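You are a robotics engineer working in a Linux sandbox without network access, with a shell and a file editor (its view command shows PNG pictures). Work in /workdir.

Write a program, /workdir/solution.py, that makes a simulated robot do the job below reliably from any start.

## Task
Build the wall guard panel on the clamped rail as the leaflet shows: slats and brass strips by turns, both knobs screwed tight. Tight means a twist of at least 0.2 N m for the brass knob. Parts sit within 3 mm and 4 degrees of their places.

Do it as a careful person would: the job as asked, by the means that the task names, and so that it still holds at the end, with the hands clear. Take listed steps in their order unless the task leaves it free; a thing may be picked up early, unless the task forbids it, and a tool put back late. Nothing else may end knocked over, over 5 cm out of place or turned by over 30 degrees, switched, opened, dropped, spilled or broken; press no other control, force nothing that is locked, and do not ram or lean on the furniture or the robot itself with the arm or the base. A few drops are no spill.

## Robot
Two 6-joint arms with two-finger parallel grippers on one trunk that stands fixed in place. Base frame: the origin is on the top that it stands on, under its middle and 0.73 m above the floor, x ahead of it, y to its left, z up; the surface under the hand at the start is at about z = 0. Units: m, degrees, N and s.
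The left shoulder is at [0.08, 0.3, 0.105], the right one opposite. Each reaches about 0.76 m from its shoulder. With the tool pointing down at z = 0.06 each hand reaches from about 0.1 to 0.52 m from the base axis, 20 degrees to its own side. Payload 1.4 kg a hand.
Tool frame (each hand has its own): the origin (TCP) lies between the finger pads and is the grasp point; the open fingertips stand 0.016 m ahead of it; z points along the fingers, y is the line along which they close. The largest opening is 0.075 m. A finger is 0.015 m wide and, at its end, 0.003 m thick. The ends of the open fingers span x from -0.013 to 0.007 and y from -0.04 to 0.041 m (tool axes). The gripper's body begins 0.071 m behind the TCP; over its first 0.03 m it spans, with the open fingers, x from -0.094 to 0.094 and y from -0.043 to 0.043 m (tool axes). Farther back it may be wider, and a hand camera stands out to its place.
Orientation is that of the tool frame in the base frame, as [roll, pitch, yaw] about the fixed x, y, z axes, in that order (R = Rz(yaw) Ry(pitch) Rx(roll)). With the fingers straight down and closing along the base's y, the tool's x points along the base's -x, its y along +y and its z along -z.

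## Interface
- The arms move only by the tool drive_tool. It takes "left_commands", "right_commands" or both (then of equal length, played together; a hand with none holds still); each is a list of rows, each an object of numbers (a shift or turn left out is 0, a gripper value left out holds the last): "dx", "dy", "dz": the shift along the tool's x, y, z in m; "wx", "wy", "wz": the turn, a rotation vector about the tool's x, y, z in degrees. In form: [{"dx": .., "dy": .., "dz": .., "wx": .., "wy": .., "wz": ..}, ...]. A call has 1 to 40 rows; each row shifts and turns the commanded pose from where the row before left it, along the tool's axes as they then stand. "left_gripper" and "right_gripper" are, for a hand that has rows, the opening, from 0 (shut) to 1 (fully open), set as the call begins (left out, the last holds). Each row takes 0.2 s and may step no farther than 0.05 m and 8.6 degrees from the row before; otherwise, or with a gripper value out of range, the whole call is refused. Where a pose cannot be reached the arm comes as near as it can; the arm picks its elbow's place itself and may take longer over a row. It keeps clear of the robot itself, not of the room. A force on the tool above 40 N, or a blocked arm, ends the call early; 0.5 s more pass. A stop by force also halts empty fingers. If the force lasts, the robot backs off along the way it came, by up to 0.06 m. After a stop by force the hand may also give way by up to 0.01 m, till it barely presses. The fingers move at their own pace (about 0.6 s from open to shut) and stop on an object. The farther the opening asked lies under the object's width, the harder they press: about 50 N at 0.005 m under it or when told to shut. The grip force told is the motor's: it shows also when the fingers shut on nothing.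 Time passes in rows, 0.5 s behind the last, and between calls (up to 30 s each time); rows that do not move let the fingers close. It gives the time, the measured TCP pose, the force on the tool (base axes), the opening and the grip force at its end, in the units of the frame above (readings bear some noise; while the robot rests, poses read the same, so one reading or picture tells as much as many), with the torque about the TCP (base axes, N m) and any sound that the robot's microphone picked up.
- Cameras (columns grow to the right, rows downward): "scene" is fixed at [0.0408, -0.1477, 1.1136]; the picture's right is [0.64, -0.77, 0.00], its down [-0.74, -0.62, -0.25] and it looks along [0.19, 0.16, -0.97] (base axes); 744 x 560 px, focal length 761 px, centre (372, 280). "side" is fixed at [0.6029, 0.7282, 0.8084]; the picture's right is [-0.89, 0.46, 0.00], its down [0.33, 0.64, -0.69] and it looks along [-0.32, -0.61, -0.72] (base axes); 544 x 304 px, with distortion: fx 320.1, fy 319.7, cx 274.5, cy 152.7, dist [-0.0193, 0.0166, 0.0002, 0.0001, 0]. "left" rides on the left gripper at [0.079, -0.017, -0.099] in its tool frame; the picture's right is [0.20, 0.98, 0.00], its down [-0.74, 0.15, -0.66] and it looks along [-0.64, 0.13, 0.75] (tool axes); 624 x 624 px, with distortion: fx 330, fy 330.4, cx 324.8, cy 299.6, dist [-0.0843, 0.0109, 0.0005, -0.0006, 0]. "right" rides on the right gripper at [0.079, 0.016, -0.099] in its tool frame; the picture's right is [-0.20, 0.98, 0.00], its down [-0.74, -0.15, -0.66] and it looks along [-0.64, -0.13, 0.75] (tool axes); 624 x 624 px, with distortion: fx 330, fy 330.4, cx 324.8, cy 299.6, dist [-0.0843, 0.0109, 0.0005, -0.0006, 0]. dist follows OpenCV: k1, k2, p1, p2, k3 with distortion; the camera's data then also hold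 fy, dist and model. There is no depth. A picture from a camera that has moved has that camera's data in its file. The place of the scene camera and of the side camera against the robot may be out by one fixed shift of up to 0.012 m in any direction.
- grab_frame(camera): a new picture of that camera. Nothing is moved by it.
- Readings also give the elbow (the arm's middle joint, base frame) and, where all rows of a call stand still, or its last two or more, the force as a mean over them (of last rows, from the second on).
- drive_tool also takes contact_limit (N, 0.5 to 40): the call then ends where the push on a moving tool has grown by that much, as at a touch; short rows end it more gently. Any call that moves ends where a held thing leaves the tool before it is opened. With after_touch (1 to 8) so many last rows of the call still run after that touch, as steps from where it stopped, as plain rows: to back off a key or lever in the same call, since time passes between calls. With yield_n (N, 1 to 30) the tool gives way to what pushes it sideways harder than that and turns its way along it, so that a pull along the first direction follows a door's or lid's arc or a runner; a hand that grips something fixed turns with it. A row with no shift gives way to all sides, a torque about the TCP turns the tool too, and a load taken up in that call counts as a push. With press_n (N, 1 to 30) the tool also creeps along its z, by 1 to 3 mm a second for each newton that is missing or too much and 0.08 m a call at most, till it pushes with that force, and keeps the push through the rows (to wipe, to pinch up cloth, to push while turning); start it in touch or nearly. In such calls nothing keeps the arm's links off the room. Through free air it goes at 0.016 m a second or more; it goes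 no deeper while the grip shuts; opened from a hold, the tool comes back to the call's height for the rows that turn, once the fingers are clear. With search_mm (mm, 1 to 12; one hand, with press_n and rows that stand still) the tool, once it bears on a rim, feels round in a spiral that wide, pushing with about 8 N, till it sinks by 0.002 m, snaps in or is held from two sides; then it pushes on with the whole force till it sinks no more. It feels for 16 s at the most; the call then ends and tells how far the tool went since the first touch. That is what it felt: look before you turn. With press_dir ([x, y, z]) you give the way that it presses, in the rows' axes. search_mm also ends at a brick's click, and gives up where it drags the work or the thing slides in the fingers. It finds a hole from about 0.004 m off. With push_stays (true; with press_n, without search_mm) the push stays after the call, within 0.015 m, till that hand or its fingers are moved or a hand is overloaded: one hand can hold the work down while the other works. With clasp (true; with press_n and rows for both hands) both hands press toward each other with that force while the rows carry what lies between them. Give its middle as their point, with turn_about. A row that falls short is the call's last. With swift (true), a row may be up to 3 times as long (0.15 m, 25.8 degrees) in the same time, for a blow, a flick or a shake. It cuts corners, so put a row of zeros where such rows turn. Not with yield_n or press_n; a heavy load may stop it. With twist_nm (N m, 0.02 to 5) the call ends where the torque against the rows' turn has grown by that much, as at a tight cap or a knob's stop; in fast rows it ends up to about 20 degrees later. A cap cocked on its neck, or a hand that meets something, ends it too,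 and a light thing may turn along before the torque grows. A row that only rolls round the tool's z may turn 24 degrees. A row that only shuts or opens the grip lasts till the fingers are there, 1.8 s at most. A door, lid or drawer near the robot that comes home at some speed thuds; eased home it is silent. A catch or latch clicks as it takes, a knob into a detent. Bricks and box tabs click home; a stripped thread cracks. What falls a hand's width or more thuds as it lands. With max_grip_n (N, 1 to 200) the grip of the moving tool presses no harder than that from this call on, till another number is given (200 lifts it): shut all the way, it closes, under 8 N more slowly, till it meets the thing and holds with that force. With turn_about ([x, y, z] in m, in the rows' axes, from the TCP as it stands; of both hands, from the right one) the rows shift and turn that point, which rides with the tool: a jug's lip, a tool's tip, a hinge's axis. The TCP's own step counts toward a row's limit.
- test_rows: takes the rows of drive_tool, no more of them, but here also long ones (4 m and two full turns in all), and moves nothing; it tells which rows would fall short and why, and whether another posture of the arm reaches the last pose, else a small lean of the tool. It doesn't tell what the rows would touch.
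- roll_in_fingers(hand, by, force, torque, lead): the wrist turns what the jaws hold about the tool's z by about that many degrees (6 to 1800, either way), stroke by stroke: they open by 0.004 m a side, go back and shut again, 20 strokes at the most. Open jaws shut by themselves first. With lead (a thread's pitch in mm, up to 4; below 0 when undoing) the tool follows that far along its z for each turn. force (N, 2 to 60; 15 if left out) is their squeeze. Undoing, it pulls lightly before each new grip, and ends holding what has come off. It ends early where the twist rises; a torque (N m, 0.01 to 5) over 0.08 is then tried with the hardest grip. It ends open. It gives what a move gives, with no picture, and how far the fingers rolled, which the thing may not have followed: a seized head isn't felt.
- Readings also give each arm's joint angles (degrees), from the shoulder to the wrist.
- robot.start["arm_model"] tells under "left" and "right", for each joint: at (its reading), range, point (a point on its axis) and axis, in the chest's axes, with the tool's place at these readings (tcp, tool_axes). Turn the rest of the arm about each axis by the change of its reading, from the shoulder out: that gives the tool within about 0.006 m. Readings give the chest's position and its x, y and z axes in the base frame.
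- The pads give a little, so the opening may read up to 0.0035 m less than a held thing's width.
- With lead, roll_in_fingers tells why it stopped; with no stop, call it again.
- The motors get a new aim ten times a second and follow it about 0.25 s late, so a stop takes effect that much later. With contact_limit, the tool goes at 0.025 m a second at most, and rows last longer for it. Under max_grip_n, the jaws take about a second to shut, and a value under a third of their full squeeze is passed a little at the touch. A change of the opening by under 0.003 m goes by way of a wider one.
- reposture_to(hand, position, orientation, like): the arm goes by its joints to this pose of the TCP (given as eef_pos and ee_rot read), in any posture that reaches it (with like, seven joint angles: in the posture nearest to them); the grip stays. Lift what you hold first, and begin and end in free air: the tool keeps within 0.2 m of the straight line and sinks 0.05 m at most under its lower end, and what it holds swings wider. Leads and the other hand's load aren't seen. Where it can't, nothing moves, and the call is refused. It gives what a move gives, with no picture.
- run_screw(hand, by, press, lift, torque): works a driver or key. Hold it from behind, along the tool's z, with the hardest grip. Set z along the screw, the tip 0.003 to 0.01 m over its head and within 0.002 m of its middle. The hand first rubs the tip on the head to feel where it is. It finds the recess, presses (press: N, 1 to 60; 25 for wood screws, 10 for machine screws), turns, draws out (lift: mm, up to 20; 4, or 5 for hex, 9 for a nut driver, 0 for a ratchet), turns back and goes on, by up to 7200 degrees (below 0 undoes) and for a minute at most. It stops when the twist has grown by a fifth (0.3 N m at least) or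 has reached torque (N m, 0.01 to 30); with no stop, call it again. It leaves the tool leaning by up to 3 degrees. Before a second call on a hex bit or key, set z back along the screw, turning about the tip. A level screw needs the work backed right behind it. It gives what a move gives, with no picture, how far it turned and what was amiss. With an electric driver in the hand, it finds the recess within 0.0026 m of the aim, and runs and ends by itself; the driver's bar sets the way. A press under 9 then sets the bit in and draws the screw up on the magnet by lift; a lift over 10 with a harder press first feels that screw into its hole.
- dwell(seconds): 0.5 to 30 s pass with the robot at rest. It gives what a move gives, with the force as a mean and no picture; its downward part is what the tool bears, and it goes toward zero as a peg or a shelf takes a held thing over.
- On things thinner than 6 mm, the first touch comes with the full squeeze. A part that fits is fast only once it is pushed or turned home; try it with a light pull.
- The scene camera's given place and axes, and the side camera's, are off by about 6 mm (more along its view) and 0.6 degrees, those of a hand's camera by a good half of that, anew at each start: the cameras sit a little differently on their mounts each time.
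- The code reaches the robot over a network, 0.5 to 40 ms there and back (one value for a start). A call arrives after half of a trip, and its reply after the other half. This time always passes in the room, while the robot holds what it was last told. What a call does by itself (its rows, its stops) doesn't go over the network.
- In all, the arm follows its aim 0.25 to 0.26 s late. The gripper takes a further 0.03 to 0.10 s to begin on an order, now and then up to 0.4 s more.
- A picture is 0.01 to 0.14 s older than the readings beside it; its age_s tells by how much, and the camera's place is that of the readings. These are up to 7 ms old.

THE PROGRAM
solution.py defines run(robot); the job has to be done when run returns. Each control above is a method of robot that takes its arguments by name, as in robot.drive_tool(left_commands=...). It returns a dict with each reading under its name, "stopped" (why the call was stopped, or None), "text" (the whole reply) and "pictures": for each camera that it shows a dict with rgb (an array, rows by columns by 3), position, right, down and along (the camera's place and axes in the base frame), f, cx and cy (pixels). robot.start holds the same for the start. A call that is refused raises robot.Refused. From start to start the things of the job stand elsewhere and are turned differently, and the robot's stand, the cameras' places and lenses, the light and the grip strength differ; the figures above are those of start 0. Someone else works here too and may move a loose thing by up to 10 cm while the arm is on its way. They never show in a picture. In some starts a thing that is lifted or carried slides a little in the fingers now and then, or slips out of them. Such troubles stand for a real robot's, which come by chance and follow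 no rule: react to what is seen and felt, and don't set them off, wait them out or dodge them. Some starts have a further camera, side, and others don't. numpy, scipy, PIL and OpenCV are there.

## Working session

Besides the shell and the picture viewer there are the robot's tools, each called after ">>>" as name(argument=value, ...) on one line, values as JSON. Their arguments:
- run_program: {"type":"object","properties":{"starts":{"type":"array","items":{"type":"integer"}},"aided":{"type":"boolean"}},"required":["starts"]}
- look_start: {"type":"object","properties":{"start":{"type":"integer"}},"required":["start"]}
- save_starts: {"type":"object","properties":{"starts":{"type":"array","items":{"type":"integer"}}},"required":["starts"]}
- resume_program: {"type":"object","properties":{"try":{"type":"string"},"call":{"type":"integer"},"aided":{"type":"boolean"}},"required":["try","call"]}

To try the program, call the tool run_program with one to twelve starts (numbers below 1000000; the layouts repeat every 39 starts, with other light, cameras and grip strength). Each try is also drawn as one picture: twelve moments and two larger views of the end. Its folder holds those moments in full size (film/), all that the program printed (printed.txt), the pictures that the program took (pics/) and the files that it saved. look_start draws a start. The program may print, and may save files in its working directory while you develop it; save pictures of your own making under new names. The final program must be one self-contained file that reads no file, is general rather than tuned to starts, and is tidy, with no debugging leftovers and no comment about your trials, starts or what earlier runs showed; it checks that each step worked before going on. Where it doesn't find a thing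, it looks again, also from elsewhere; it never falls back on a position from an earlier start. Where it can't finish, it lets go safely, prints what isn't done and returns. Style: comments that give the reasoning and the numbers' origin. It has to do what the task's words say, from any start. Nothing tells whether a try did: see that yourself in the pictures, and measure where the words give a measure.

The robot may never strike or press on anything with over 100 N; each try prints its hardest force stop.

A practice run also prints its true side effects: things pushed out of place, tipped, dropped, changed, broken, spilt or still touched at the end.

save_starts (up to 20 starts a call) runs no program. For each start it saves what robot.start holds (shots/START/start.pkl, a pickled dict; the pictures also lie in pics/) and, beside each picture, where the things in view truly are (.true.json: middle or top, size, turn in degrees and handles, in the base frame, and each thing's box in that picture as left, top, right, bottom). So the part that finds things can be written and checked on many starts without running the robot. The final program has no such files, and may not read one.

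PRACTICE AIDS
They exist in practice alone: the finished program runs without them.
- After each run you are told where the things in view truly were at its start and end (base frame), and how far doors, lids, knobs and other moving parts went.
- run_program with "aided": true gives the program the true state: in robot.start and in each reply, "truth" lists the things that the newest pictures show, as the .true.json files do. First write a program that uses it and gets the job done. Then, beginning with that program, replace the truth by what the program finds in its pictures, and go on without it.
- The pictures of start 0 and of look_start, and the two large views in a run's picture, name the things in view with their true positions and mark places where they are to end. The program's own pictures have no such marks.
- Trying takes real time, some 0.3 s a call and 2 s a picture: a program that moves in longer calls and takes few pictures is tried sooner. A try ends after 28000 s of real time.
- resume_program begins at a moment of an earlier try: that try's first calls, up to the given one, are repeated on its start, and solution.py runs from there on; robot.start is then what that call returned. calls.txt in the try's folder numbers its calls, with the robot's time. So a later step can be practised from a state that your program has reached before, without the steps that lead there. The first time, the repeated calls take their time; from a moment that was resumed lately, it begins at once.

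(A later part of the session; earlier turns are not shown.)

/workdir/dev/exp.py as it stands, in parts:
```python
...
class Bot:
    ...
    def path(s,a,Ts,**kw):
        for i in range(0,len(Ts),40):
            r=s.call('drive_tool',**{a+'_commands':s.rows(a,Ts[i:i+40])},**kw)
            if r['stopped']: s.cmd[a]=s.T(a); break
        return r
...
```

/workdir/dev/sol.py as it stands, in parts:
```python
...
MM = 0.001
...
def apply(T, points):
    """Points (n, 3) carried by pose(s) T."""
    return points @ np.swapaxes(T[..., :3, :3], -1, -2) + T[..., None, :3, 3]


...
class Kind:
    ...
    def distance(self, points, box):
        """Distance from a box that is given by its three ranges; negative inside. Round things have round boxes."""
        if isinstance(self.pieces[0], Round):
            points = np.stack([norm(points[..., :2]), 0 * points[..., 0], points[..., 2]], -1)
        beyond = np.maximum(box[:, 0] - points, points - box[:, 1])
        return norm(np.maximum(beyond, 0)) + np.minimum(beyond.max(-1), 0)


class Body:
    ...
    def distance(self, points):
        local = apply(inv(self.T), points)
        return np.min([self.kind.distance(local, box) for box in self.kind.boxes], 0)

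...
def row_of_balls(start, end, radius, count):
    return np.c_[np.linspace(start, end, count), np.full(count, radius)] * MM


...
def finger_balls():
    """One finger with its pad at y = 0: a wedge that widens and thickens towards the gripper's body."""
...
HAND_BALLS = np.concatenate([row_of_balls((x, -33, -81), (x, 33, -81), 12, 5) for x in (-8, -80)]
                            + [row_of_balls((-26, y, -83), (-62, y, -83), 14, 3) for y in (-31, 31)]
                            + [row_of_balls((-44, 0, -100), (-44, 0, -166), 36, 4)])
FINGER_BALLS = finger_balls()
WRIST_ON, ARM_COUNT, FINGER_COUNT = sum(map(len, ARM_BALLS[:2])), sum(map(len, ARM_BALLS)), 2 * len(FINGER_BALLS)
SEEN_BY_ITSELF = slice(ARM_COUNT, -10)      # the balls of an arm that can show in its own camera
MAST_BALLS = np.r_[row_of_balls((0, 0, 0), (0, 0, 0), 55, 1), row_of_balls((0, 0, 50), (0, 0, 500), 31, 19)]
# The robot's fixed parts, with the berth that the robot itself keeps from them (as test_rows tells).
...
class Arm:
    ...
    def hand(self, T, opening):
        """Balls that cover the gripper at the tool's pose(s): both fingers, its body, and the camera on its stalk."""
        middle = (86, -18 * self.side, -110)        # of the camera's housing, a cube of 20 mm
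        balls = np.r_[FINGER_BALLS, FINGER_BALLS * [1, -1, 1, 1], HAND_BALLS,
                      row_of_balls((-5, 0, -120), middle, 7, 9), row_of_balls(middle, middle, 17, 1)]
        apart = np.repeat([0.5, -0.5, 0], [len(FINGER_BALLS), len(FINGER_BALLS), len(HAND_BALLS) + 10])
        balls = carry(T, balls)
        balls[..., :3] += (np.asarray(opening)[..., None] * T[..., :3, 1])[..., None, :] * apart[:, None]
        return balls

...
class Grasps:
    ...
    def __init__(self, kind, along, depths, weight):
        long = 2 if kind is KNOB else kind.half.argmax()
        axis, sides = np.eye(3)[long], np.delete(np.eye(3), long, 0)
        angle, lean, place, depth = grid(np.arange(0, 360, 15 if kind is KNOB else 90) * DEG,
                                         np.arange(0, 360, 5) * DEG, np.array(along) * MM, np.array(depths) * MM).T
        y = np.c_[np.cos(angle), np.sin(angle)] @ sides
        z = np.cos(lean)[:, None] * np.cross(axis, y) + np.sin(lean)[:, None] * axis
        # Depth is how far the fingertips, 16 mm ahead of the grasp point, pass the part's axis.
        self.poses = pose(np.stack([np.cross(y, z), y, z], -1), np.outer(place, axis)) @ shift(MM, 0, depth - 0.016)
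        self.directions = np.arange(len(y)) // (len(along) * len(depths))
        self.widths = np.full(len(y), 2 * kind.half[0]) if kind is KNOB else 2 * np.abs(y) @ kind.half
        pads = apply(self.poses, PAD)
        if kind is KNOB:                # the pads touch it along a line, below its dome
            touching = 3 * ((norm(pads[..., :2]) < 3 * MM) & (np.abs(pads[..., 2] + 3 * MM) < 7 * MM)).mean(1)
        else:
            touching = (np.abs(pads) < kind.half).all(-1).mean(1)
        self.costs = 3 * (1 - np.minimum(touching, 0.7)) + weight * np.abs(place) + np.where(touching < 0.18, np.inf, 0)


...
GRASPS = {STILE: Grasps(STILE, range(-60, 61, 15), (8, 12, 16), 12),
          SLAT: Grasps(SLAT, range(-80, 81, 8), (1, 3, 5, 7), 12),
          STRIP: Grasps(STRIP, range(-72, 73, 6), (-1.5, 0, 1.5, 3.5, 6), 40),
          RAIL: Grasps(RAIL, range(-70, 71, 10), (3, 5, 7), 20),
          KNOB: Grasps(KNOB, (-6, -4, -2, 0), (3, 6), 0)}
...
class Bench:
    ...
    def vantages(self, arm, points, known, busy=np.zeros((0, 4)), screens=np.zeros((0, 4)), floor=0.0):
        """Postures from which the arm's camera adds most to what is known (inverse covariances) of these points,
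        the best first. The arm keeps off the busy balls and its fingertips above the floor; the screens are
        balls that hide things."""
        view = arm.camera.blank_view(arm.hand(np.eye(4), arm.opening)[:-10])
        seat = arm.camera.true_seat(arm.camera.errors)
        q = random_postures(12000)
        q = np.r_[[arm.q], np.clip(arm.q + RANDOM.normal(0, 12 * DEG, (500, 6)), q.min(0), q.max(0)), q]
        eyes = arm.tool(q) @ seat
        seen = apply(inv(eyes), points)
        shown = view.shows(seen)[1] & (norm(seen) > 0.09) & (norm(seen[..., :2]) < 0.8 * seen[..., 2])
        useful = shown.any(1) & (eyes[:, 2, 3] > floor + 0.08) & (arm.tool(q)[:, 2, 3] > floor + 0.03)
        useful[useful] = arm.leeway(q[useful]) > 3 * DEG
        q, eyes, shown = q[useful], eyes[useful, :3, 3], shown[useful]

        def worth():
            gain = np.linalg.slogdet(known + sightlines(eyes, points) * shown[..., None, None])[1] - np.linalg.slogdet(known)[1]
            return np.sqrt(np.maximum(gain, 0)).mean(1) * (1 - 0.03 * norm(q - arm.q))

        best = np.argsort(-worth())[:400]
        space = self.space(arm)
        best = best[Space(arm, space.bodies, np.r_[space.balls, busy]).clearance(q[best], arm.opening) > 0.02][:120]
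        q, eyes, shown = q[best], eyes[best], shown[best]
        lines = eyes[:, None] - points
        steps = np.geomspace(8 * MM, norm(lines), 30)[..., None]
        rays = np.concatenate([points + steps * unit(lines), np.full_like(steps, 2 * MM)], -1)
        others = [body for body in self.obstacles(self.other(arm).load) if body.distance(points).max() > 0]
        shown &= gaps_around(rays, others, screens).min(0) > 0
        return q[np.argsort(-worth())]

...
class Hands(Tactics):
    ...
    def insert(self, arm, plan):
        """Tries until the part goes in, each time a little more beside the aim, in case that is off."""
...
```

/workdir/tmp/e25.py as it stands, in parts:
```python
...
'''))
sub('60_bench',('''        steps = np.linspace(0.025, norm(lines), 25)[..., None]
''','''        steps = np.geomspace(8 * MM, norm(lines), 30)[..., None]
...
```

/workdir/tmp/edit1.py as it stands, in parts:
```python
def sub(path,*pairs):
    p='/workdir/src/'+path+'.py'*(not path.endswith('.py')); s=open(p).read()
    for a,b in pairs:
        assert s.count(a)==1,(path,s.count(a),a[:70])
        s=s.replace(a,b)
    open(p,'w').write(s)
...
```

```bash
cd /workdir; cat src/70_job.py
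```

```text
# ------------------------------------------------------------------------------- handling a part

PAD_GIVE = 0.85 * MM        # what the opening reads less than the width of a gripped part


class Hands(Tactics):
    """Carries out a plan."""

    def post_observer(self, plan):
        """Puts the idle arm where it is out of the way and sees the part as it goes in."""
        arm, route = plan.arm, plan.route
        points = apply(route.poses[0], route.marks)
        hover = arm.solve(route.poses[0] @ plan.grasp)
        eye = (arm.tool(hover) @ arm.camera.seat)[:3, 3]
        known = np.diag(np.array([4, 4, 1.5]) ** -2.0) / MM ** 2 + 0.1 * sightlines(eye, points)
        busy = np.concatenate([arm.berth(plan.postures(), plan.opening),
                               carry(np.r_[route.poses, [plan.part.T]], ball_chain(plan.part.kind)).reshape(-1, 4)])
        observer = self.other(arm)
        self.go_past_other(observer, self.vantages(observer, points, known, busy, arm.balls(hover, plan.width)))

    def take(self, plan):
        """Checks from just above that the part is still there, and grips it. Returns whether it holds it."""
        arm, part = plan.arm, plan.part
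        arm.grip(plan.opening)
        self.go_past_other(arm, plan.postures()[:1])
        before, views = part.T, [self.picture(arm.camera)]
        seen = self.measure(part, spread([0.3 * DEG, 0.3 * DEG, 1.5 * DEG], [2 * MM, 2 * MM, 0.5 * MM]), views)
        note('take', plan, part.detail, offset(part.T, before), views)
        if not seen or norm(part.T[:3, 3] - before[:3, 3]) > 6 * MM:
            raise Setback(f'the {part.kind.name} is not where it was')
        learn(views)
        poses = pick_poses(part.T @ plan.grasp)
        arm.glide(poses[:2])
        arm.home_in(poses[2], MM, 1.5 * MM)
        arm.grip(0)
        note('grip', arm)
        arm.load, arm.hold, plan.origin = part, inv(arm.tool()) @ part.T, part.T
        width = arm.opening + PAD_GIVE
        if abs(width - plan.width) < (MM if part.kind is STRIP else 3 * MM):
            return True
        self.let_go(arm, max(width, plan.width))
        if part.kind is not STRIP or abs(width + plan.width - 2 * STRIP.half[1:].sum()) > MM:
            raise Setback(f'the fingers do not find the {part.kind.name}')
        part.T = part.T @ spin('x', 90 * DEG)       # it lies on its other face
        return False

    def bring(self, arm, T):
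        """Takes the load to a roomy place near the pose T and measures it there. If it has slid on the way,
        it is somewhere else than planned, and has to go on around things once more."""
        for _ in range(3):
            hold = arm.hold
            tool, carried = T @ inv(hold), carry(hold, ball_chain(arm.load.kind))
            ways = [arm.solve(np.r_[[start], between(start, tool)]) for start in
                    shift([0, -0.025, -0.035, 0, 0], 0, [0.03, 0.025, 0, 0.015, 0]) @ tool]
            gaps = [(self.space(arm).clearance(way, arm.opening, carried), way[0]) for way in ways if arm.leeway(way).min() > 0]
            gaps.sort(key=lambda pair: -pair[0][0])
            self.go_past_other(arm, [goal for gap, goal in gaps if gap.min() > min(gap[-1] - MM, 3 * MM)])
            self.measure_load(arm)
            if norm(apply(arm.hold, arm.load.kind.corners) - apply(hold, arm.load.kind.corners)).max() < 0.012:
                return

    def measure_load(self, arm):
        """Finds how the part sits in the fingers, from the hand's own camera and the others."""
        views = [self.picture(camera) for camera in (arm.camera, self.other(arm).camera, self.fixed[0])]
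        part, tool = arm.load, arm.tool()
        # Between the pads it can slide, and turn about the line of closing, far more than anything else.
        for part.T in tool @ spin('y', np.array([0, 22, -22, 44, -44]) * DEG) @ arm.hold:
            to_part = linalg.block_diag(tool[:3, :3], tool[:3, :3])
            to_part[3:, :3] = np.cross(tool[:3, :3].T, part.T[:3, 3] - tool[:3, 3]).T
            seen = self.measure(part, to_part @ spread(np.array([1, 4, 1]) * DEG, np.array([4, 1.5, 4]) * MM) @ to_part.T, views)
            note('load', arm, part.detail, offset(part.T, tool @ arm.hold), views)
            if seen:
                arm.hold = inv(tool) @ part.T
                return
        part.T = tool @ arm.hold
        raise NotSeen(f'the {part.kind.name} is not seen in the fingers')

    def check_hold(self, plan):
        """If the part has slid in the fingers, the hand has another way to go, and that has to be free too."""
        arm, slid = plan.arm, offset(inv(plan.arm.hold), plan.grasp)
        if norm(slid[:3]) > 5 * DEG or norm(slid[3:]) > 5 * MM:
            q = arm.solve(plan.route.poses[:plan.last + 1] @ inv(arm.hold))
            if arm.leeway(q).min() < 0 or self.space(arm).clearance(q, plan.width + 3 * MM).min() < -1.5 * MM:
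                raise Setback(f'the {plan.part.kind.name} has slid in the fingers')

    def line_up(self, arm, T, marks):
        """Moves and measures by turns until the marks of the held part are where the pose T puts them."""
        miss = np.inf
        for _ in range(5):
            arm.home_in(T @ inv(arm.hold), 0.6 * MM, 2.5 * MM, apply(arm.hold, marks))
            if miss < 3 * MM:       # a correction so small needs no further look
                return
            self.measure_load(arm)
            miss = norm((apply(arm.load.T, marks) - apply(T, marks)) * [1, 1, 0.5]).max()
            note('lined', apply(arm.load.T, marks) - apply(T, marks))

    def enter(self, arm, route, aside):
        """Takes the part through the route's gates, aiming so far aside. The wrist is soft, so a mark that
        misses its hole just stays up on the rim. Returns whether all went in."""
        start, poses = 0, shift(*aside) @ route.poses
        for number, gate in enumerate(route.gates):
            self.line_up(arm, poses[start], route.marks[number:])
            for T in poses[start + 1:gate + 1]:
                arm.glide([T @ inv(arm.hold)], 0.02, free=False)
                note('entry', offset(arm.tool(), T @ inv(arm.hold)), arm)
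            self.measure_load(arm)
            miss = route.miss(arm.load.T, gate)[:None if gate == route.gates[-1] else 1]
            note('in', miss)
            if norm(miss[:, :2]).max() > 4.5 * MM or miss[:, 2].max() > 6 * MM:
                return False
            start = gate
        return True

    def lower(self, arm, plan):
        """Takes the part down its guides, in steps that grow while it follows. Where it hangs, it is lifted a
        little and tried a bit to one side, since the wrist is too soft to slide it under load. Returns
        whether it is far enough down to be let go."""
        route = plan.route

        def height(number):
            return route.miss(arm.tool() @ arm.hold, number)[:, 2].max()

        if arm.load.kind is STILE:
            arm.grip(0, 7)      # held lightly, it can swivel in the fingers instead of wedging on the rod
        stride, stalls, lever = 0.012, 0, max(arm.load.kind.half[0], 0.04)
        while stalls < 7 and (left := height(plan.last)) > (7 if stalls else 3) * MM:
            aside = RANDOM.uniform(-2.5, 2.5, 6) * MM * [0, 0, 1 / lever, 1, 1, 0] * (stalls > 0)
            heights = [left + 2 * MM] * (stalls > 0) + [max(left - stride, -2 * MM)]
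            arm.glide(shift(z=heights) @ nudge(route.poses[plan.last], aside) @ inv(arm.hold), 0.04, free=False)
            note('down', offset(arm.tool(), shift(z=heights[-1]) @ route.poses[plan.last] @ inv(arm.hold)), arm, height(plan.last) / MM + 0.04, stalls)
            follows = left - height(plan.last) > 0.3 * min(stride, left)
            stride, stalls = (min(1.6 * stride, 0.03), 0) if follows else (0.012, stalls + 1)
            if stalls == 2:     # an end that has stayed up on a rim turns the part in the fingers
                self.measure_load(arm)
                if not route.guides(arm.load.T):
                    return False
        return stalls < 7 or height(route.gates[-1]) < -4 * MM

    def insert(self, arm, plan):
        """Tries until the part goes in, each time a little more beside the aim, in case that is off."""
        route = plan.route
        for attempt in range(7):
            inside = attempt == 0 and route.guides(arm.load.T)
            if (inside or self.enter(arm, route, RANDOM.normal(0, 0.25 * MM * attempt, 2))) and self.lower(arm, plan):
                return
            arm.grip(0)
            arm.glide([route.poses[0] @ inv(arm.hold)], 0.03, free=False)
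        raise Setback(f'the {arm.load.kind.name} does not go in')

    def start_thread(self, arm, route):
        """Sets the knob on the rod's tip and turns it under a light push, until a light pull shows that it is
        fast. The soft wrist makes 1 to 3 N of the push, and 6 N of the pull."""
        for attempt in range(6):
            poses = shift(*RANDOM.normal(0, 0.3 * MM * attempt, 2)) @ route.poses
            self.line_up(arm, poses[0], route.marks)
            tools = shift(z=-(7 + 2 * attempt) * MM) @ poses[1:] @ inv(arm.hold)
            arm.glide(tools[:1], 0.02, free=False)
            note('tip', offset(arm.tool(), tools[0]), arm)
            arm.glide(tools[1:], 0.06, free=False)
            note('turn', offset(arm.tool(), tools[-1]), arm)
            low = arm.tool()
            arm.glide([shift(z=0.012) @ low], 0.02, free=False)
            note('pull', offset(arm.tool(), low), arm)
            if arm.tool()[2, 3] - low[2, 3] < 6 * MM:
                arm.glide([low], 0.02, free=False)
                return
            arm.glide([shift(z=0.012) @ poses[0] @ inv(arm.hold)])
        raise Setback('the knob does not take the thread')

    def set_down(self, arm, T):
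        arm.home_in(shift(z=5 * MM) @ T @ inv(arm.hold), 1.5 * MM, 3 * MM)
        arm.glide([T @ inv(arm.hold)], 0.02, free=False)
        note('set', offset(arm.tool(), T @ inv(arm.hold)), arm)

    def let_go(self, arm, width):
        """Opens the fingers as far as there is room, and draws the hand away, straight back or straight up.
        The part may stay where it was held, as on the lower finger of a level hand, and must not be taken along."""
        tool, space = arm.tool(), self.space(arm)
        openings = width + np.array([10, 7, 3.5]) * MM
        arm.grip(openings[np.argmax(np.minimum(space.clearance(np.tile(arm.q, (3, 1)), openings), MM))])
        if arm.load:
            space.bodies.append(Body(arm.load.kind, tool @ arm.hold))
        arm.load = None
        ends = np.r_[tool @ shift(z=[-0.05, -0.03, -0.016]), shift(z=[max(0.04, 0.195 - tool[2, 3]), 0.03]) @ tool]
        ways = [arm.solve(between(tool, end)) for end in ends]
        gaps = [space.clearance(way, arm.opening) - (arm.leeway(way).min() < -DEG) for way in ways]
        with suppress(NoWay):
            arm.glide([ends[np.argmax([4 * gap.min() + gap[-1] for gap in gaps])]], 0.06)

    def release(self, plan):
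        """Lets go, and looks whether the part is at the end of its route or has stayed higher up."""
        arm, part, route = plan.arm, plan.part, plan.route
        places = [route.poses[-1], arm.tool() @ arm.hold]
        part.T, part.staged = places[0], True
        self.let_go(arm, plan.width)
        if isinstance(route, KnobRoute):        # the pull has shown where that is
            return
        views = [self.picture(camera) for camera in (arm.camera, self.other(arm).camera)]
        for part.T in places:
            seen = self.measure(part, part.doubt(2 * MM, 2 * MM), views)
            note('seat', arm, part.detail, offset(part.T, route.poses[-1]), views)
            if seen:
                return
        raise Setback(f'the {part.kind.name} is not seen where it was put')

    def carry_out(self, plan):
        arm, part, route = plan.arm, plan.part, plan.route
        self.post_observer(plan)
        if not self.take(plan):
            return
        if not route.guides(part.T):
            lifts = pick_poses(arm.tool())[3:]
            under_hub = gaps_around(carry(lifts[-1] @ arm.hold, ball_chain(part.kind)), HUBS).min() < 3 * MM
            arm.glide(lifts[:1] if under_hub else lifts)
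            self.bring(arm, route.poses[0])
            self.check_hold(plan)
        if isinstance(route, KnobRoute):
            self.start_thread(arm, route)
        elif route.builds:
            self.insert(arm, plan)
        else:
            self.set_down(arm, route.poses[-1])
        self.release(plan)

    def resting_place(self, arm, origin):
        """Where the load can be set down as it is now held: where it came from, or else on the nearest bare spot.
        If it has turned in the fingers so that the hand is in the way, it has to drop the last bit."""
        space = Space(arm, self.obstacles(arm.load))
        places = free_places(space, arm.load, self.jig)
        places = np.r_[[origin], places[np.argsort(norm(places[:, :3, 3] - arm.tool()[:3, 3]))]]
        for drop in np.array([0, 5, 12, 30, 70]) * MM:
            q = arm.solve(pick_poses(shift(z=drop) @ places @ inv(arm.hold)))
            for k in np.nonzero(arm.leeway(q).min(1) > 2 * DEG)[0][:200]:
                if space.clearance(q[k], arm.opening + 8 * MM).min() > 0:
                    return shift(z=drop) @ places[k]
        raise NoWay(f'the {arm.name} arm finds no place for the {arm.load.kind.name}')

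    def free_hand(self, plan):
        """After a setback: sets the part down, unless it is in its guides or has slipped out."""
        arm, part = plan.arm, plan.part
        arm.grip(0)
        with suppress(NoWay):
            self.park(self.other(arm))
        part.T = arm.tool() @ arm.hold
        if arm.opening < min(part.kind.half):
            part.T, arm.load = plan.origin, None
        elif not plan.route.guides(part.T):
            with suppress(NoWay):
                arm.glide([shift(z=0.015) @ arm.tool()], 0.03, free=False)
            with suppress(NotSeen):
                self.measure_load(arm)
            place = self.resting_place(arm, plan.origin)
            with suppress(NotSeen):
                self.bring(arm, shift(z=0.02) @ place)
            self.set_down(arm, place)
            part.T = place
        self.let_go(arm, arm.opening + PAD_GIVE)


# ------------------------------------------------------------------------------------- screwing

class Screwing(Hands):
    """No hand can point straight down at the height of the knobs, so they are turned by a leaning hand that
    swings round the rod, stroke by stroke."""

    OPEN = 2 * KNOB.half[0] + 12 * MM
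    PITCH, STEP = 1.25 * MM, 4 * DEG
    # 0.2 N m is asked for, and the reading holds about 0.04 of the wrist's own friction. The pads slip at about
    # 0.1 N m under a grip of 12 N, and at 0.5 under the hardest one, so they cannot strip the thread.
    LIGHT_GRIP, TIGHT, ENOUGH = 12, 0.38, 0.3

    def longest_stroke(self, knob, seat):
        """The arm, and its postures step by step along the longest clockwise stroke that it has room for."""
        options = []
        for arm in self.arms:
            for lean in np.array([30, 40, 50, 60]) * DEG:
                # The fingertips' lowest corners pass the rod by 3 mm, 3.5 mm above the rail.
                tools = (seat @ spin('z', np.arange(270 * DEG, -270 * DEG, -self.STEP)) @ shift(3 * MM, 0, 3.5 * MM)
                         @ spin('y', np.pi - lean) @ shift(-7 * MM, 0, -16 * MM))
                q = arm.solve(tools)
                free = (arm.leeway(q) > 6 * DEG) & (arm.leeway(arm.solve(shift(z=0.03) @ tools)) > 0)
                free[free] = Space(arm, self.obstacles(knob)).clearance(q[free], self.OPEN) > 0.5 * MM
                runs, count = ndimage.label(free)
                options += [((runs == k).sum() * self.STEP - lean, arm, q[runs == k]) for k in range(1, count + 1)]
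        if not any(len(stroke) > 8 for _, _, stroke in options):
            raise NoWay('no hand has room to turn the knob')
        return max(options, key=lambda option: option[0])[1:]

    def swing_back(self, arm, stroke):
        arm.grip(self.OPEN)
        arm.follow(stroke[norm(stroke - arm.q).argmin()::-1], 0.2, creep=4 * MM)

    def run_down(self, arm, stroke, distance):
        """Quick strokes with a light grip, enough to take the knob so far down its thread."""
        for _ in range(round(distance / self.PITCH * 2 * np.pi / (self.STEP * (len(stroke) - 1)))):
            arm.grip(0, self.LIGHT_GRIP)
            with suppress(Slipped):
                arm.follow(stroke[1:], 0.2, free=False, creep=4 * MM)
            self.swing_back(arm, stroke)

    def tighten(self, arm, stroke, seat):
        """One stroke with the hardest grip, a step at a time until the knob is tight. Returns the highest twist."""
        arm.grip(0)
        highest = 0
        for posture in stroke[1:]:
            with suppress(Slipped):
                arm.follow([posture], 0.02, free=False)
            highest = max(highest, arm.twist(seat[:3, 3]))
            note('tight', str(round(highest, 2)), arm)
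            if highest > self.TIGHT:
                break
        self.swing_back(arm, stroke)
        return highest

    def screw(self, knob):
        """Screws down a knob that is on its thread, until it is felt to be tight and seen to be on the rail."""
        seat = self.jig.T @ shift(0, np.sign((inv(self.jig.T) @ knob.T)[1, 3]) * ROD, RAIL_TOP)
        arm, stroke = self.longest_stroke(knob, seat)
        observer, tools = self.other(arm), arm.tool(stroke)
        busy = arm.berth(np.r_[stroke[::4], arm.solve(shift(z=0.03) @ tools[::4])], self.OPEN)
        self.go_past_other(observer, self.vantages(observer, knob.T[None, :3, 3], np.diag([1, 1, 0.05]) / MM ** 2, busy))
        arm.grip(self.OPEN)
        self.go_past_other(arm, arm.solve(shift(z=0.03) @ tools[:1]))
        down, twists = seat @ shift(z=KNOB.half[2]), [0]
        note('screw', arm, len(stroke) * 4 - 4, knob.T[:3, 3] - down[:3, 3])
        try:
            arm.home_in(tools[0], MM, 1.5 * MM)
            self.run_down(arm, stroke, knob.T[2, 3] - down[2, 3] - 2 * MM)
            # A weak grip may slip just short of the aim; then a second stroke has to confirm the first.
            while twists[-1] < self.TIGHT and min(twists[-2:]) < self.ENOUGH:
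                if len(twists) > 6:
                    raise Setback('the knob does not get tight')
                if len(twists) > 1 and twists[-1] < 0.2:
                    self.run_down(arm, stroke, MM)
                twists.append(self.tighten(arm, stroke, seat))
        finally:
            self.let_go(arm, 2 * KNOB.half[0])
        knob.T = down
        views = [self.picture(camera) for camera in (arm.camera, observer.camera)]
        self.measure(knob, spread(0.5 * DEG, [0.5 * MM, 0.5 * MM, 3 * MM]), views)
        note('knob', knob.detail, knob.T[:3, 3] - down[:3, 3], views)
        if knob.T[2, 3] > down[2, 3] + 5 * MM:      # halfway to where it starts
            raise Setback('the knob is stuck above the rail')
        knob.T = down
        print(f'The {arm.name} hand has tightened a knob to {twists[-1]:.2f} N m.')


# -------------------------------------------------------------------------------------- the job

class Job(Screwing):
    """The steps of the leaflet."""

    def __init__(self, robot):
        super().__init__(robot)
        self.plan = None
        # A fit or a search with nothing to go on fails inside numpy, and is met like any other setback.
        self.troubles = Setback, robot.Refused, ValueError, IndexError

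    def built(self, *kinds):
        return [part for part in self.parts if part.built and part.kind in kinds]

    def next_step(self):
        """The kind of part that is due, and routes(arm), its ways in; None when the panel is finished."""
        def on_free_rods(kind, routes):
            taken = [np.sign((inv(self.jig.T) @ part.T)[1, 3]) for part in self.built(kind)]
            return kind, lambda arm: [route for side in (1, -1) if side not in taken for route in routes(self.jig, side)]

        bars = self.built(SLAT, STRIP)
        if len(self.built(STILE)) < KIT[STILE]:
            return on_free_rods(STILE, stile_routes)
        if len(bars) < KIT[SLAT] + KIT[STRIP]:
            kind, height = (SLAT, STRIP)[len(bars) % 2], FOOT + sum(2 * bar.kind.half[2] for bar in bars)
            return kind, lambda arm: bar_routes(self.jig, kind, height, arm.side)
        if not self.built(RAIL):
            return RAIL, lambda arm: rail_routes(self.jig, arm.side)
        if len(self.built(KNOB)) < KIT[KNOB]:
            return on_free_rods(KNOB, knob_routes)
        return None

    def advance(self, kind, routes):
        """Ticks the step off if its part is seen in its place; else makes the next move towards that."""
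        for part in self.loose(kind):
            if route := next((route for route in routes(self.arms[0]) if route.seats(part.T)), None):
                if kind is KNOB:
                    for knob in [part] + self.built(KNOB):      # pulling one end of the rail down may ease the other
                        self.screw(knob)
                else:
                    part.T = route.poses[-1]
                part.built = True
                if kind is STILE and self.missing():        # a stile that lay on its side may have hidden something
                    self.look_again()
                return
        if not self.loose(kind):
            raise Setback(f'no {kind.name} is found')
        # A knob's tilt is seen to about 5 degrees; one that leans on an edge is tilted by more than 8.
        for knob in self.loose(KNOB):
            if knob.T[2, 2] > np.cos(8.5 * DEG):
                knob.T = shift(*knob.T[:3, 3])
        self.plan = (self.rescue() if len(self.built(*KIT)) < 3 else None) or self.choose(kind, routes)
        if self.plan is None:
            raise Setback(f'there is no way to put a {kind.name} in')
        self.plan.part.mishaps.append((self.plan.arm, self.plan.grasp))     # struck out below if all goes well
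        self.carry_out(self.plan)
        self.plan.part.mishaps, self.plan = [], None

    def recover(self):
        """Gets back to empty hands and to knowing where everything is. A part that slipped may be in its place."""
        if self.plan and self.plan.arm.load:
            self.free_hand(self.plan)
        self.look_again([Body(self.plan.part.kind, self.plan.route.poses[-1])] if self.plan else [])
        self.plan = None

    def work(self):
        """Goes through the steps. After a setback, and whenever five moves in a row have got nowhere, it clears
        its hands and looks at everything again."""
        upset, fruitless = False, 0
        while fruitless < 14 and (step := self.next_step()):
            count = len(self.built(*KIT))
            try:
                if upset:
                    self.recover()
                    snapshot(self)  # dev
                self.advance(*step)
                snapshot(self)  # dev
                upset = False
            except self.troubles as trouble:
                print('Setback:', trouble)
                upset = True
                self.on_setback(trouble)  # dev
            fruitless = 0 if len(self.built(*KIT)) > count else fruitless + 1
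            upset = upset or fruitless % 6 == 5

    def finish(self):
        """Leaves the hands empty and clear, and tells what is left to do."""
        for arm in self.arms:
            with suppress(*self.troubles):
                if arm.load:
                    self.free_hand(self.plan)
            with suppress(*self.troubles):
                if arm.load:
                    self.let_go(arm, arm.opening + PAD_GIVE)
        with suppress(*self.troubles):
            if self.jig:
                self.park_both()
        left = [f'{count - len(self.built(kind))} x {kind.name}' for kind, count in KIT.items() if len(self.built(kind)) < count]
        print('Not done: ' + ', '.join(left) if left else 'The panel is built, and both knobs are tight.')


def run(robot):
    job = Job(robot)
    try:
        job.begin()
        job.work()
    except job.troubles as trouble:
        print('Setback:', trouble)
    job.finish()
```

```bash
cd /workdir; cat dev/x2.py; cat dev/lab.py; cat tmp/z3.py; cat tmp/z4.py; cat build.py; nproc; free -g
```

```text
class Enough(Exception): pass
class Dev(Job):
    setbacks=0; limit=3; mode='full'
    def on_setback(s,t):
        if not isinstance(t,Setback): import traceback; print(traceback.format_exc())
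        print('   at',s.robot.n); s.robot.save(); s.setbacks+=1
        if s.setbacks>s.limit: raise Enough
    def next_step(s):
        s.robot.save(); step=Job.next_step(s)
        if step and s.mode=='bars' and step[0] is KNOB: return None
        if step and s.mode=='short' and step[0] is SLAT:
            if not s.built(RAIL): return RAIL,lambda arm:rail_routes(s.jig,arm.side)
            if not s.built(KNOB): return KNOB,lambda arm:knob_routes(s.jig,1)+knob_routes(s.jig,-1)
            return None
        return step
def run(robot):
    global JOB
    import sys,resource
    sys.stdout=_Tee()
    robot=Recorder(robot); start=int(os.getcwd().split('start')[-1].split('_')[0])
    try:
        if robot.now>0: job=restore(robot,RESUME)
        else:
            JOB=job=Dev(robot); job.begin(); snapshot(job)
        job.mode=MODES.get(start,MODE); job.limit=LIMIT
        job.work(); job.finish()
    except Enough: pass
    finally: robot.save(); print('END',robot.n,robot.now,robot.npic,round(_tm.process_time()),resource.getrusage(0).ru_maxrss//1000,'MB'); sys.stdout=sys.stdout.out
MODES={}; MODE="full"; LIMIT=6
RESUME='/workdir/runs/018_start19/snap130.pkl'
import os; os.environ['OMP_NUM_THREADS']=os.environ['OPENBLAS_NUM_THREADS']='1'
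import sys; sys.path.insert(0,'/workdir/dev')
from sol import *
import sol,pickle,glob,json,time
cv2.setNumThreads(1)
np.set_printoptions(precision=2,suppress=True,linewidth=200)
FX={int(k)+39*j:v for k,v in json.load(open("/workdir/dev/fx.json")).items() for j in range(9)}
def load(run):
    run=glob.glob('/workdir/runs/'+run)[0]
    log=pickle.load(open(run+'/log.pkl','rb')); fs=sorted(glob.glob(run+'/pics/*.png'),key=lambda f:int(os.path.basename(f).split('_')[0]))
    for c,p in log[0][2]['pictures'].items(): p['file']=run+f'/pics/000_{c}.png'
    fs=[f for f in fs if '/000_' not in f]
    for n,kw,r in log[1:]:
        for c,p in r.get('pictures',{}).items(): p['file']=fs.pop(0); assert c in p['file']
    return log
def rgb(p): p=dict(p); p['rgb']=np.ascontiguousarray(cv2.imread(p['file'])[...,::-1]); return p
def truth(start):
    T={}
    for f in sorted(glob.glob(f'/workdir/shots/{start%39}/pics/*.true.json')):
        for t in json.load(open(f))['things']: T[(t['name'],tuple(t['centre']))]=t
    return list(T.values())
KINDS={'grooved stile':STILE,'teak slat':SLAT,'brass strip':STRIP,'top rail':RAIL,'brass knob':KNOB}
def tbodies(start):
    return [Body(KINDS[t['name']],shift(*t['centre'])@spin('z',t['yaw']*DEG)@spin('x',t['tilt']*DEG if t['tilt']==90 else 0)) for t in truth(start) if t['name'] in KINDS and (t['tilt']<30 or t['tilt']==90)]
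def show(v,bodies=(),balls=None,k=1.5,world=None):
    im=cv2.resize((255*(v.rgb[...,::-1]/255.)**0.65).astype('u1'),None,fx=k,fy=k,interpolation=cv2.INTER_CUBIC)
    if len(bodies):
        e=Edges(v,list(bodies),world or list(bodies)); pl,w=e.candidates(3); ok=(w*np.exp(-.5*pl**2)).max(1)>.1
        for p,o in zip(e.pixels,ok): cv2.circle(im,tuple(int(a) for a in((p+.5)*k-.5)*8),8,(0,255,0) if o else (255,0,255),-1,cv2.LINE_AA,3)
    if balls is not None:
        m=cv2.resize((v.robot_depth<9).astype('u1'),None,fx=4*k,fy=4*k,interpolation=cv2.INTER_NEAREST)
        cv2.drawContours(im,cv2.findContours(m,cv2.RETR_LIST,cv2.CHAIN_APPROX_NONE)[0],-1,(0,255,255),1)
    return im
def sheet(ims,cols,f='/workdir/tmp/a.png'):
    h=max(i.shape[0] for i in ims);w=max(i.shape[1] for i in ims); ims=[np.pad(i,((0,h-i.shape[0]),(0,w-i.shape[1]),(0,0))) for i in ims]
    ims+=[0*ims[0]]*(-len(ims)%cols); cv2.imwrite(f,np.vstack([np.hstack(ims[i:i+cols]) for i in range(0,len(ims),cols)]))
def survey_views(run):
    log=load(run)
    class R: start=log[0][2]
    arms={n:Arm(R,n) for n in('left','right')}; cams={n:a.camera for n,a in arms.items()}
    for c,p in R.start['pictures'].items(): cams.setdefault(c,Camera(c,p))
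    V=[]
    for n,kw,r in log[1:]:
        if 'time' in r:
            for a in arms.values(): a.read(r)
        for c,p in r.get('pictures',{}).items():
            v=View(cams[c],rgb(p)); v.state={n:(a.q,a.opening) for n,a in arms.items()}; V.append(v)
    def rehide():
        for v in V:
            for n,a in arms.items(): a.q,a.opening=v.state[n]
            v.hide(np.concatenate([a.balls()[slice(ARM_COUNT,-10) if n==v.camera.name else slice(None)] for n,a in arms.items()]+[MAST_BALLS]))
    rehide()
    return arms,V,rehide
def calibrated(s):
    arms,V,rehide=survey_views(f'007_start{s}'); V=V[:24]
    Ts,J,err=pickle.load(open(f'/workdir/tmp/cal{s}.pkl','rb'))
    for v,T in zip(V,Ts): v.camera.errors=err[v.camera.name]; v.predict(); v.T=T
    rehide(); return arms,V,Body(JIG,J),rehide
def zoom(v,P,bodies,world=None,r=60,k=4,gam=.65):
    c=v.pixel(apply(inv(v.T),np.array([P]))[0]).round().astype(int); M=np.array([[k,0,-(c[0]-r)*k+(k-1)/2],[0,k,-(c[1]-r)*k+(k-1)/2]],float)
    im=cv2.warpAffine((255*(v.rgb[...,::-1]/255.)**gam).astype('u1'),M,(2*r*k,2*r*k),flags=cv2.INTER_CUBIC)
    if len(bodies):
        e=Edges(v,list(bodies),world or list(bodies),spacing=3)
        for p in e.pixels: cv2.circle(im,tuple(int(a) for a in (M@[*p,1])*8),7,(255,0,0),-1,cv2.LINE_AA,3)
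    return im
def nearest(V,P,n):
    d=[norm(v.T[:3,3]-P)/v.focal[0] if v.shows(apply(inv(v.T),np.array([P])+[[0,0,0],[.01,0,0],[0,.01,0],[-.01,-.01,0]]))[1].all() else 9 for v in V]
    return [V[i] for i in np.argsort(d)[:n]]
def world(s):
    """arms (uncalibrated), jig, room, parts of layout s from the truth"""
    st=pickle.load(open(f'/workdir/shots/{s}/start.pkl','rb'))
    class R: start=st
    arms=[Arm(R,n) for n in('left','right')]; jig=Body(JIG,shift(*FX[s]))
    room=[Body(TABLE,jig.T),Body(ROOM,jig.T),Body(LEAFLET,jig.T@shift(.115)@spin('y',35*DEG))]
    f=f'/workdir/tmp/parts{s}.pkl'
    if os.path.exists(f):
        G=shift(*FX[s])@inv(pickle.load(open(f'/workdir/tmp/cal{s}.pkl','rb'))[1]); K={k.name:k for k in KIT}
        P=[Body(K[n],G@T) for n,T in pickle.load(open(f,'rb'))]; B=tbodies(s)
        P=[next((b for b in B if b.kind is p.kind and norm(b.T[:3,3]-p.T[:3,3])<.01),p) if p.kind is not STILE else p for p in P]
    else: P=tbodies(s)
    return arms,jig,room,P
def describe(p):
    if p is None: return '--'
    T=p.part.T@p.grasp; U=p.route.poses[p.last]@p.grasp; L=2 if p.part.kind is KNOB else p.part.kind.half.argmax(); c=apply(p.grasp,np.array([[-MM,0,.012]]))[0]
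    return f"{p.arm.name[0]}{p.cost:.1f}(t{np.arccos(-T[2,2])/DEG:.0f}/{np.arccos(-U[2,2])/DEG:.0f} u{abs(c[L])/MM:.0f} w{p.width/MM:.0f}"+(f" fall{(p.route.poses[p.last]-p.route.poses[-1])[2,3]/MM:.0f}" if p.last<len(p.route.poses)-1 else '')+')'
def state(run,snap,call):
    """job as of snapshot, arms as read at the given call"""
    d=glob.glob('/workdir/runs/'+run)[0]; S=pickle.load(open(f'{d}/snap{snap}.pkl','rb')); log=pickle.load(open(d+'/log.pkl','rb'))
    class R: start=S['start']; Refused=ValueError
    job=Job(R); K={k.name:k for k in KIT}; job.jig=Body(JIG,S['jig']); job.furnish()
    for n,T,b,st in S['parts']: p=Body(K[n],T); p.built,p.staged=b,st; job.parts.append(p)
    for c in job.fixed+[a.camera for a in job.arms]: c.errors,c.doubt=S['cams'][c.name]
    for a,(aim,droop,drag,seat) in zip(job.arms,S['arms']):
        a.aim,a.droop,a.drag,a.camera.seat=aim,droop,drag,seat
        if aim.shape==(4,4): e=a.camera.errors; a.camera.errors=np.r_[e[6:12],-e[:6],e[12:]]; a.aim=joints(inv(a.mount)@aim); P=np.eye(18)[np.r_[6:12,0:6,12:18]]*np.repeat([1,-1,1],6)[:,None]; a.camera.doubt=P@a.camera.doubt@P.T
    for n,kw,r in log[:call+1]:
        if 'time' in r and 'left_eef_pos' in r:
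            for a in job.arms: a.read(r)
    return job,log
def picture(job,f):
    p=json.load(open(f[:-4]+'.json')); p['rgb']=np.ascontiguousarray(cv2.imread(f)[...,::-1]); name=f[:-4].split('_')[-1]
    v=View({c.name:c for c in job.fixed+[a.camera for a in job.arms]}[name],p); return v
def draw_balls(im,v,B,k=1,col=(0,255,255)):
    c=apply(inv(v.T),B[:,:3]); P=v.pixel(c)
    for p,d,r in zip(P,c,B[:,3]):
        if d[2]>.02 and abs(p).max()<3000: cv2.circle(im,tuple(int(a) for a in (p+.5)*k),int(r/norm(d)*v.focal[0]*k),col,1,cv2.LINE_AA)
    return im
def views_at(job,log,calls):
    V=[]
    for i in calls:
        (c,p),=log[i][2]['pictures'].items(); cam={c.name:c for c in job.fixed+[a.camera for a in job.arms]}[c]; p=rgb(p)
        for a in job.arms:
            if a.camera is cam: a.angles=cam.angles(camera_pose(p))
        v=View(cam,p); v.readings=[(a.angles,a.opening) for a in job.arms]; job.mask(v); V.append(v)
    return V
def loadcase(run,grip,call,side):
    """job with the part in the hand as gripped at call grip, and the three views that end at call"""
    d=glob.glob('/workdir/runs/'+run)[0]; snap=max(n for n in (int(f.split('snap')[-1][:-4]) for f in glob.glob(d+'/snap*.pkl')) if n<grip)
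    job,_=state(run,snap,grip); log=load(run); arm=job.arms[side]; tool=arm.tool()
    part=min(job.loose(),key=lambda p:p.distance(tool[None,:3,3])[0]); arm.load,arm.hold=part,inv(tool)@part.T
    for n,kw,r in log[grip:call+1]:
        if 'left_eef_pos' in r:
            for a in job.arms: a.read(r)
    V=views_at(job,log,range(call-2,call+1)); part.T=arm.tool()@arm.hold
    return job,arm,V,log
import sys; sys.path.insert(0,'/workdir/dev')
from lab import *
sol.note=lambda t,*a:print(t,*[np.r_[x[:3]/DEG,x[3:]/MM] if isinstance(x,np.ndarray) else x for x in a if isinstance(x,(str,float,np.ndarray))])
ims=[]
for run,g,c,s in (('025_start84',246,261,1),('025_start85',363,369,0)):
    job,arm,V,log=loadcase(run,g,c,s); it=iter(V); job.picture=lambda cam:next(it)
    T0=arm.load.T; job.measure_load(arm); T1=arm.load.T
    e=apply(T1,np.array([[.1,0,0],[-.1,0,0]])); P=e[np.argmin(norm(e-V[0].T[:3,3]))]; Q=e[np.argmin(norm(e-V[1].T[:3,3]))]
    ims+=[zoom(V[0],arm.tool()[:3,3]*.5+.5*P,[arm.load],job.visible(),r=110,k=3),zoom(V[0],arm.tool()[:3,3]*.5+.5*P,[],r=110,k=3),zoom(V[1],Q,[arm.load],job.visible(),r=66,k=5)]
sheet(ims,3)
import sys; sys.path.insert(0,'/workdir/dev')
from lab import *
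ims=[]
for g,c in ((891,911),(891,934),(1203,1224)):
    job,arm,V,log=loadcase('025_start95',g,c,0); it=iter(V); job.picture=lambda cam:next(it); sol.note=lambda *a:None
    job.measure_load(arm); P=arm.load.T[:3,3]
    ims+=[zoom(V[0],P,[arm.load,job.jig],job.visible(),r=75,k=3),zoom(V[1],P,[arm.load,job.jig],job.visible(),r=45,k=5),cv2.resize(show(V[1],job.visible(),k=1),(450,450))]
sheet(ims,3)
"""python build.py [devmodule...]: joins src/*.py into solution.py; with dev modules the dev run() is appended.
python build.py - : only dev/sol.py.  python build.py clean: the final program, without the dev lines."""
import glob,sys,re
s=''.join(open(f).read() for f in sorted(glob.glob('/workdir/src/*.py')))
open('/workdir/dev/sol.py','w').write(s)
clean=''.join(l for l in s.splitlines(True) if not re.match(r'\s*note\(',l) and not l.rstrip().endswith('# dev'))
compile(clean,'clean','exec'); open('/workdir/dev/clean.py','w').write(clean)
if sys.argv[1]=='-': sys.exit()
if sys.argv[1]=='clean': s=clean
else: s="import os; os.environ['OMP_NUM_THREADS']=os.environ['OPENBLAS_NUM_THREADS']='1'\n"+s+'\n\n'+''.join(open(f'/workdir/dev/{m}.py').read() for m in sys.argv[1:])
open('/workdir/solution.py','w').write(s)
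2
               total        used        free      shared  buff/cache   available
Mem:               3           0           3           0           0           3
Swap:              0           0           0
```

```bash
cd /workdir; python - <<'E'
import sys; sys.path.insert(0,'/workdir/tmp')
from edit1 import *
sub('40_arm',('''FINGER_BALLS = finger_balls()
''','''FINGER_BALLS = finger_balls()
# The left camera on its stalk; its housing is a cube of 20 mm.
CAMERA_BALLS = np.r_[row_of_balls((-5, 0, -120), (86, -18, -110), 7, 9), np.array([[86, -18, -110, 17]]) * MM]
'''),
('''        middle = (86, -18 * self.side, -110)        # of the camera's housing, a cube of 20 mm
        balls = np.r_[FINGER_BALLS, FINGER_BALLS * [1, -1, 1, 1], HAND_BALLS,
                      row_of_balls((-5, 0, -120), middle, 7, 9), row_of_balls(middle, middle, 17, 1)]
        apart = np.repeat([0.5, -0.5, 0], [len(FINGER_BALLS), len(FINGER_BALLS), len(HAND_BALLS) + 10])
''','''        balls = np.r_[FINGER_BALLS, FINGER_BALLS * [1, -1, 1, 1], HAND_BALLS, CAMERA_BALLS * [1, self.side, 1, 1]]
        apart = np.repeat([0.5, -0.5, 0], [len(FINGER_BALLS), len(FINGER_BALLS), len(balls) - FINGER_COUNT])
'''),
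('''SEEN_BY_ITSELF = slice(ARM_COUNT, -10)      # the balls''','''SEEN_BY_ITSELF = slice(ARM_COUNT, -len(CAMERA_BALLS))       # the balls'''))
sub('60_bench',('arm.hand(np.eye(4), arm.opening)[:-10]','arm.hand(np.eye(4), arm.opening)[:-len(CAMERA_BALLS)]'))
sub('55_plan',('''        self.costs = 3 * (1 - np.minimum(touching, 0.7)) + weight * np.abs(place) + np.where(touching < 0.18, np.inf, 0)
''','''        # A long part that points back along the fingers would meet the gripper's body or its camera.
        behind = np.r_[HAND_BALLS, CAMERA_BALLS, CAMERA_BALLS * [1, -1, 1, 1]]
        room = (kind.distance(apply(self.poses, behind[:, :3]), kind.boxes[0]) - behind[:, 3]).min(1)
        self.costs = np.where((touching > 0.18) & (room > 4 * MM),
                              3 * (1 - np.minimum(touching, 0.7)) + weight * np.abs(place), np.inf)
'''))
E
python build.py -; python - <<'E'
import sys; sys.path.insert(0,'/workdir/dev')
from lab import *
for k,g in GRASPS.items(): print(k.name,len(g.costs),np.isfinite(g.costs).sum())
E
sed -n 1,30p tmp/edit1.py; python tmp/z4.py
```

```text
stile 7776 5796
slat 24192 16652
brass strip 36000 23676
top rail 12960 6568
knob 13824 13776
def sub(path,*pairs):
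    p='/workdir/src/'+path+'.py'*(not path.endswith('.py')); s=open(p).read()
    for a,b in pairs:
        assert s.count(a)==1,(path,s.count(a),a[:70])
        s=s.replace(a,b)
    open(p,'w').write(s)
def cut(path,start,end,new):
    """replaces from start up to (not including) end"""
    p='/workdir/src/'+path+'.py'*(not path.endswith('.py')); s=open(p).read()
    assert s.count(start)==1,(path,s.count(start),start[:70]); i=s.index(start); j=s.index(end,i+1) if end else len(s)
    open(p,'w').write(s[:i]+new+s[j:])
```

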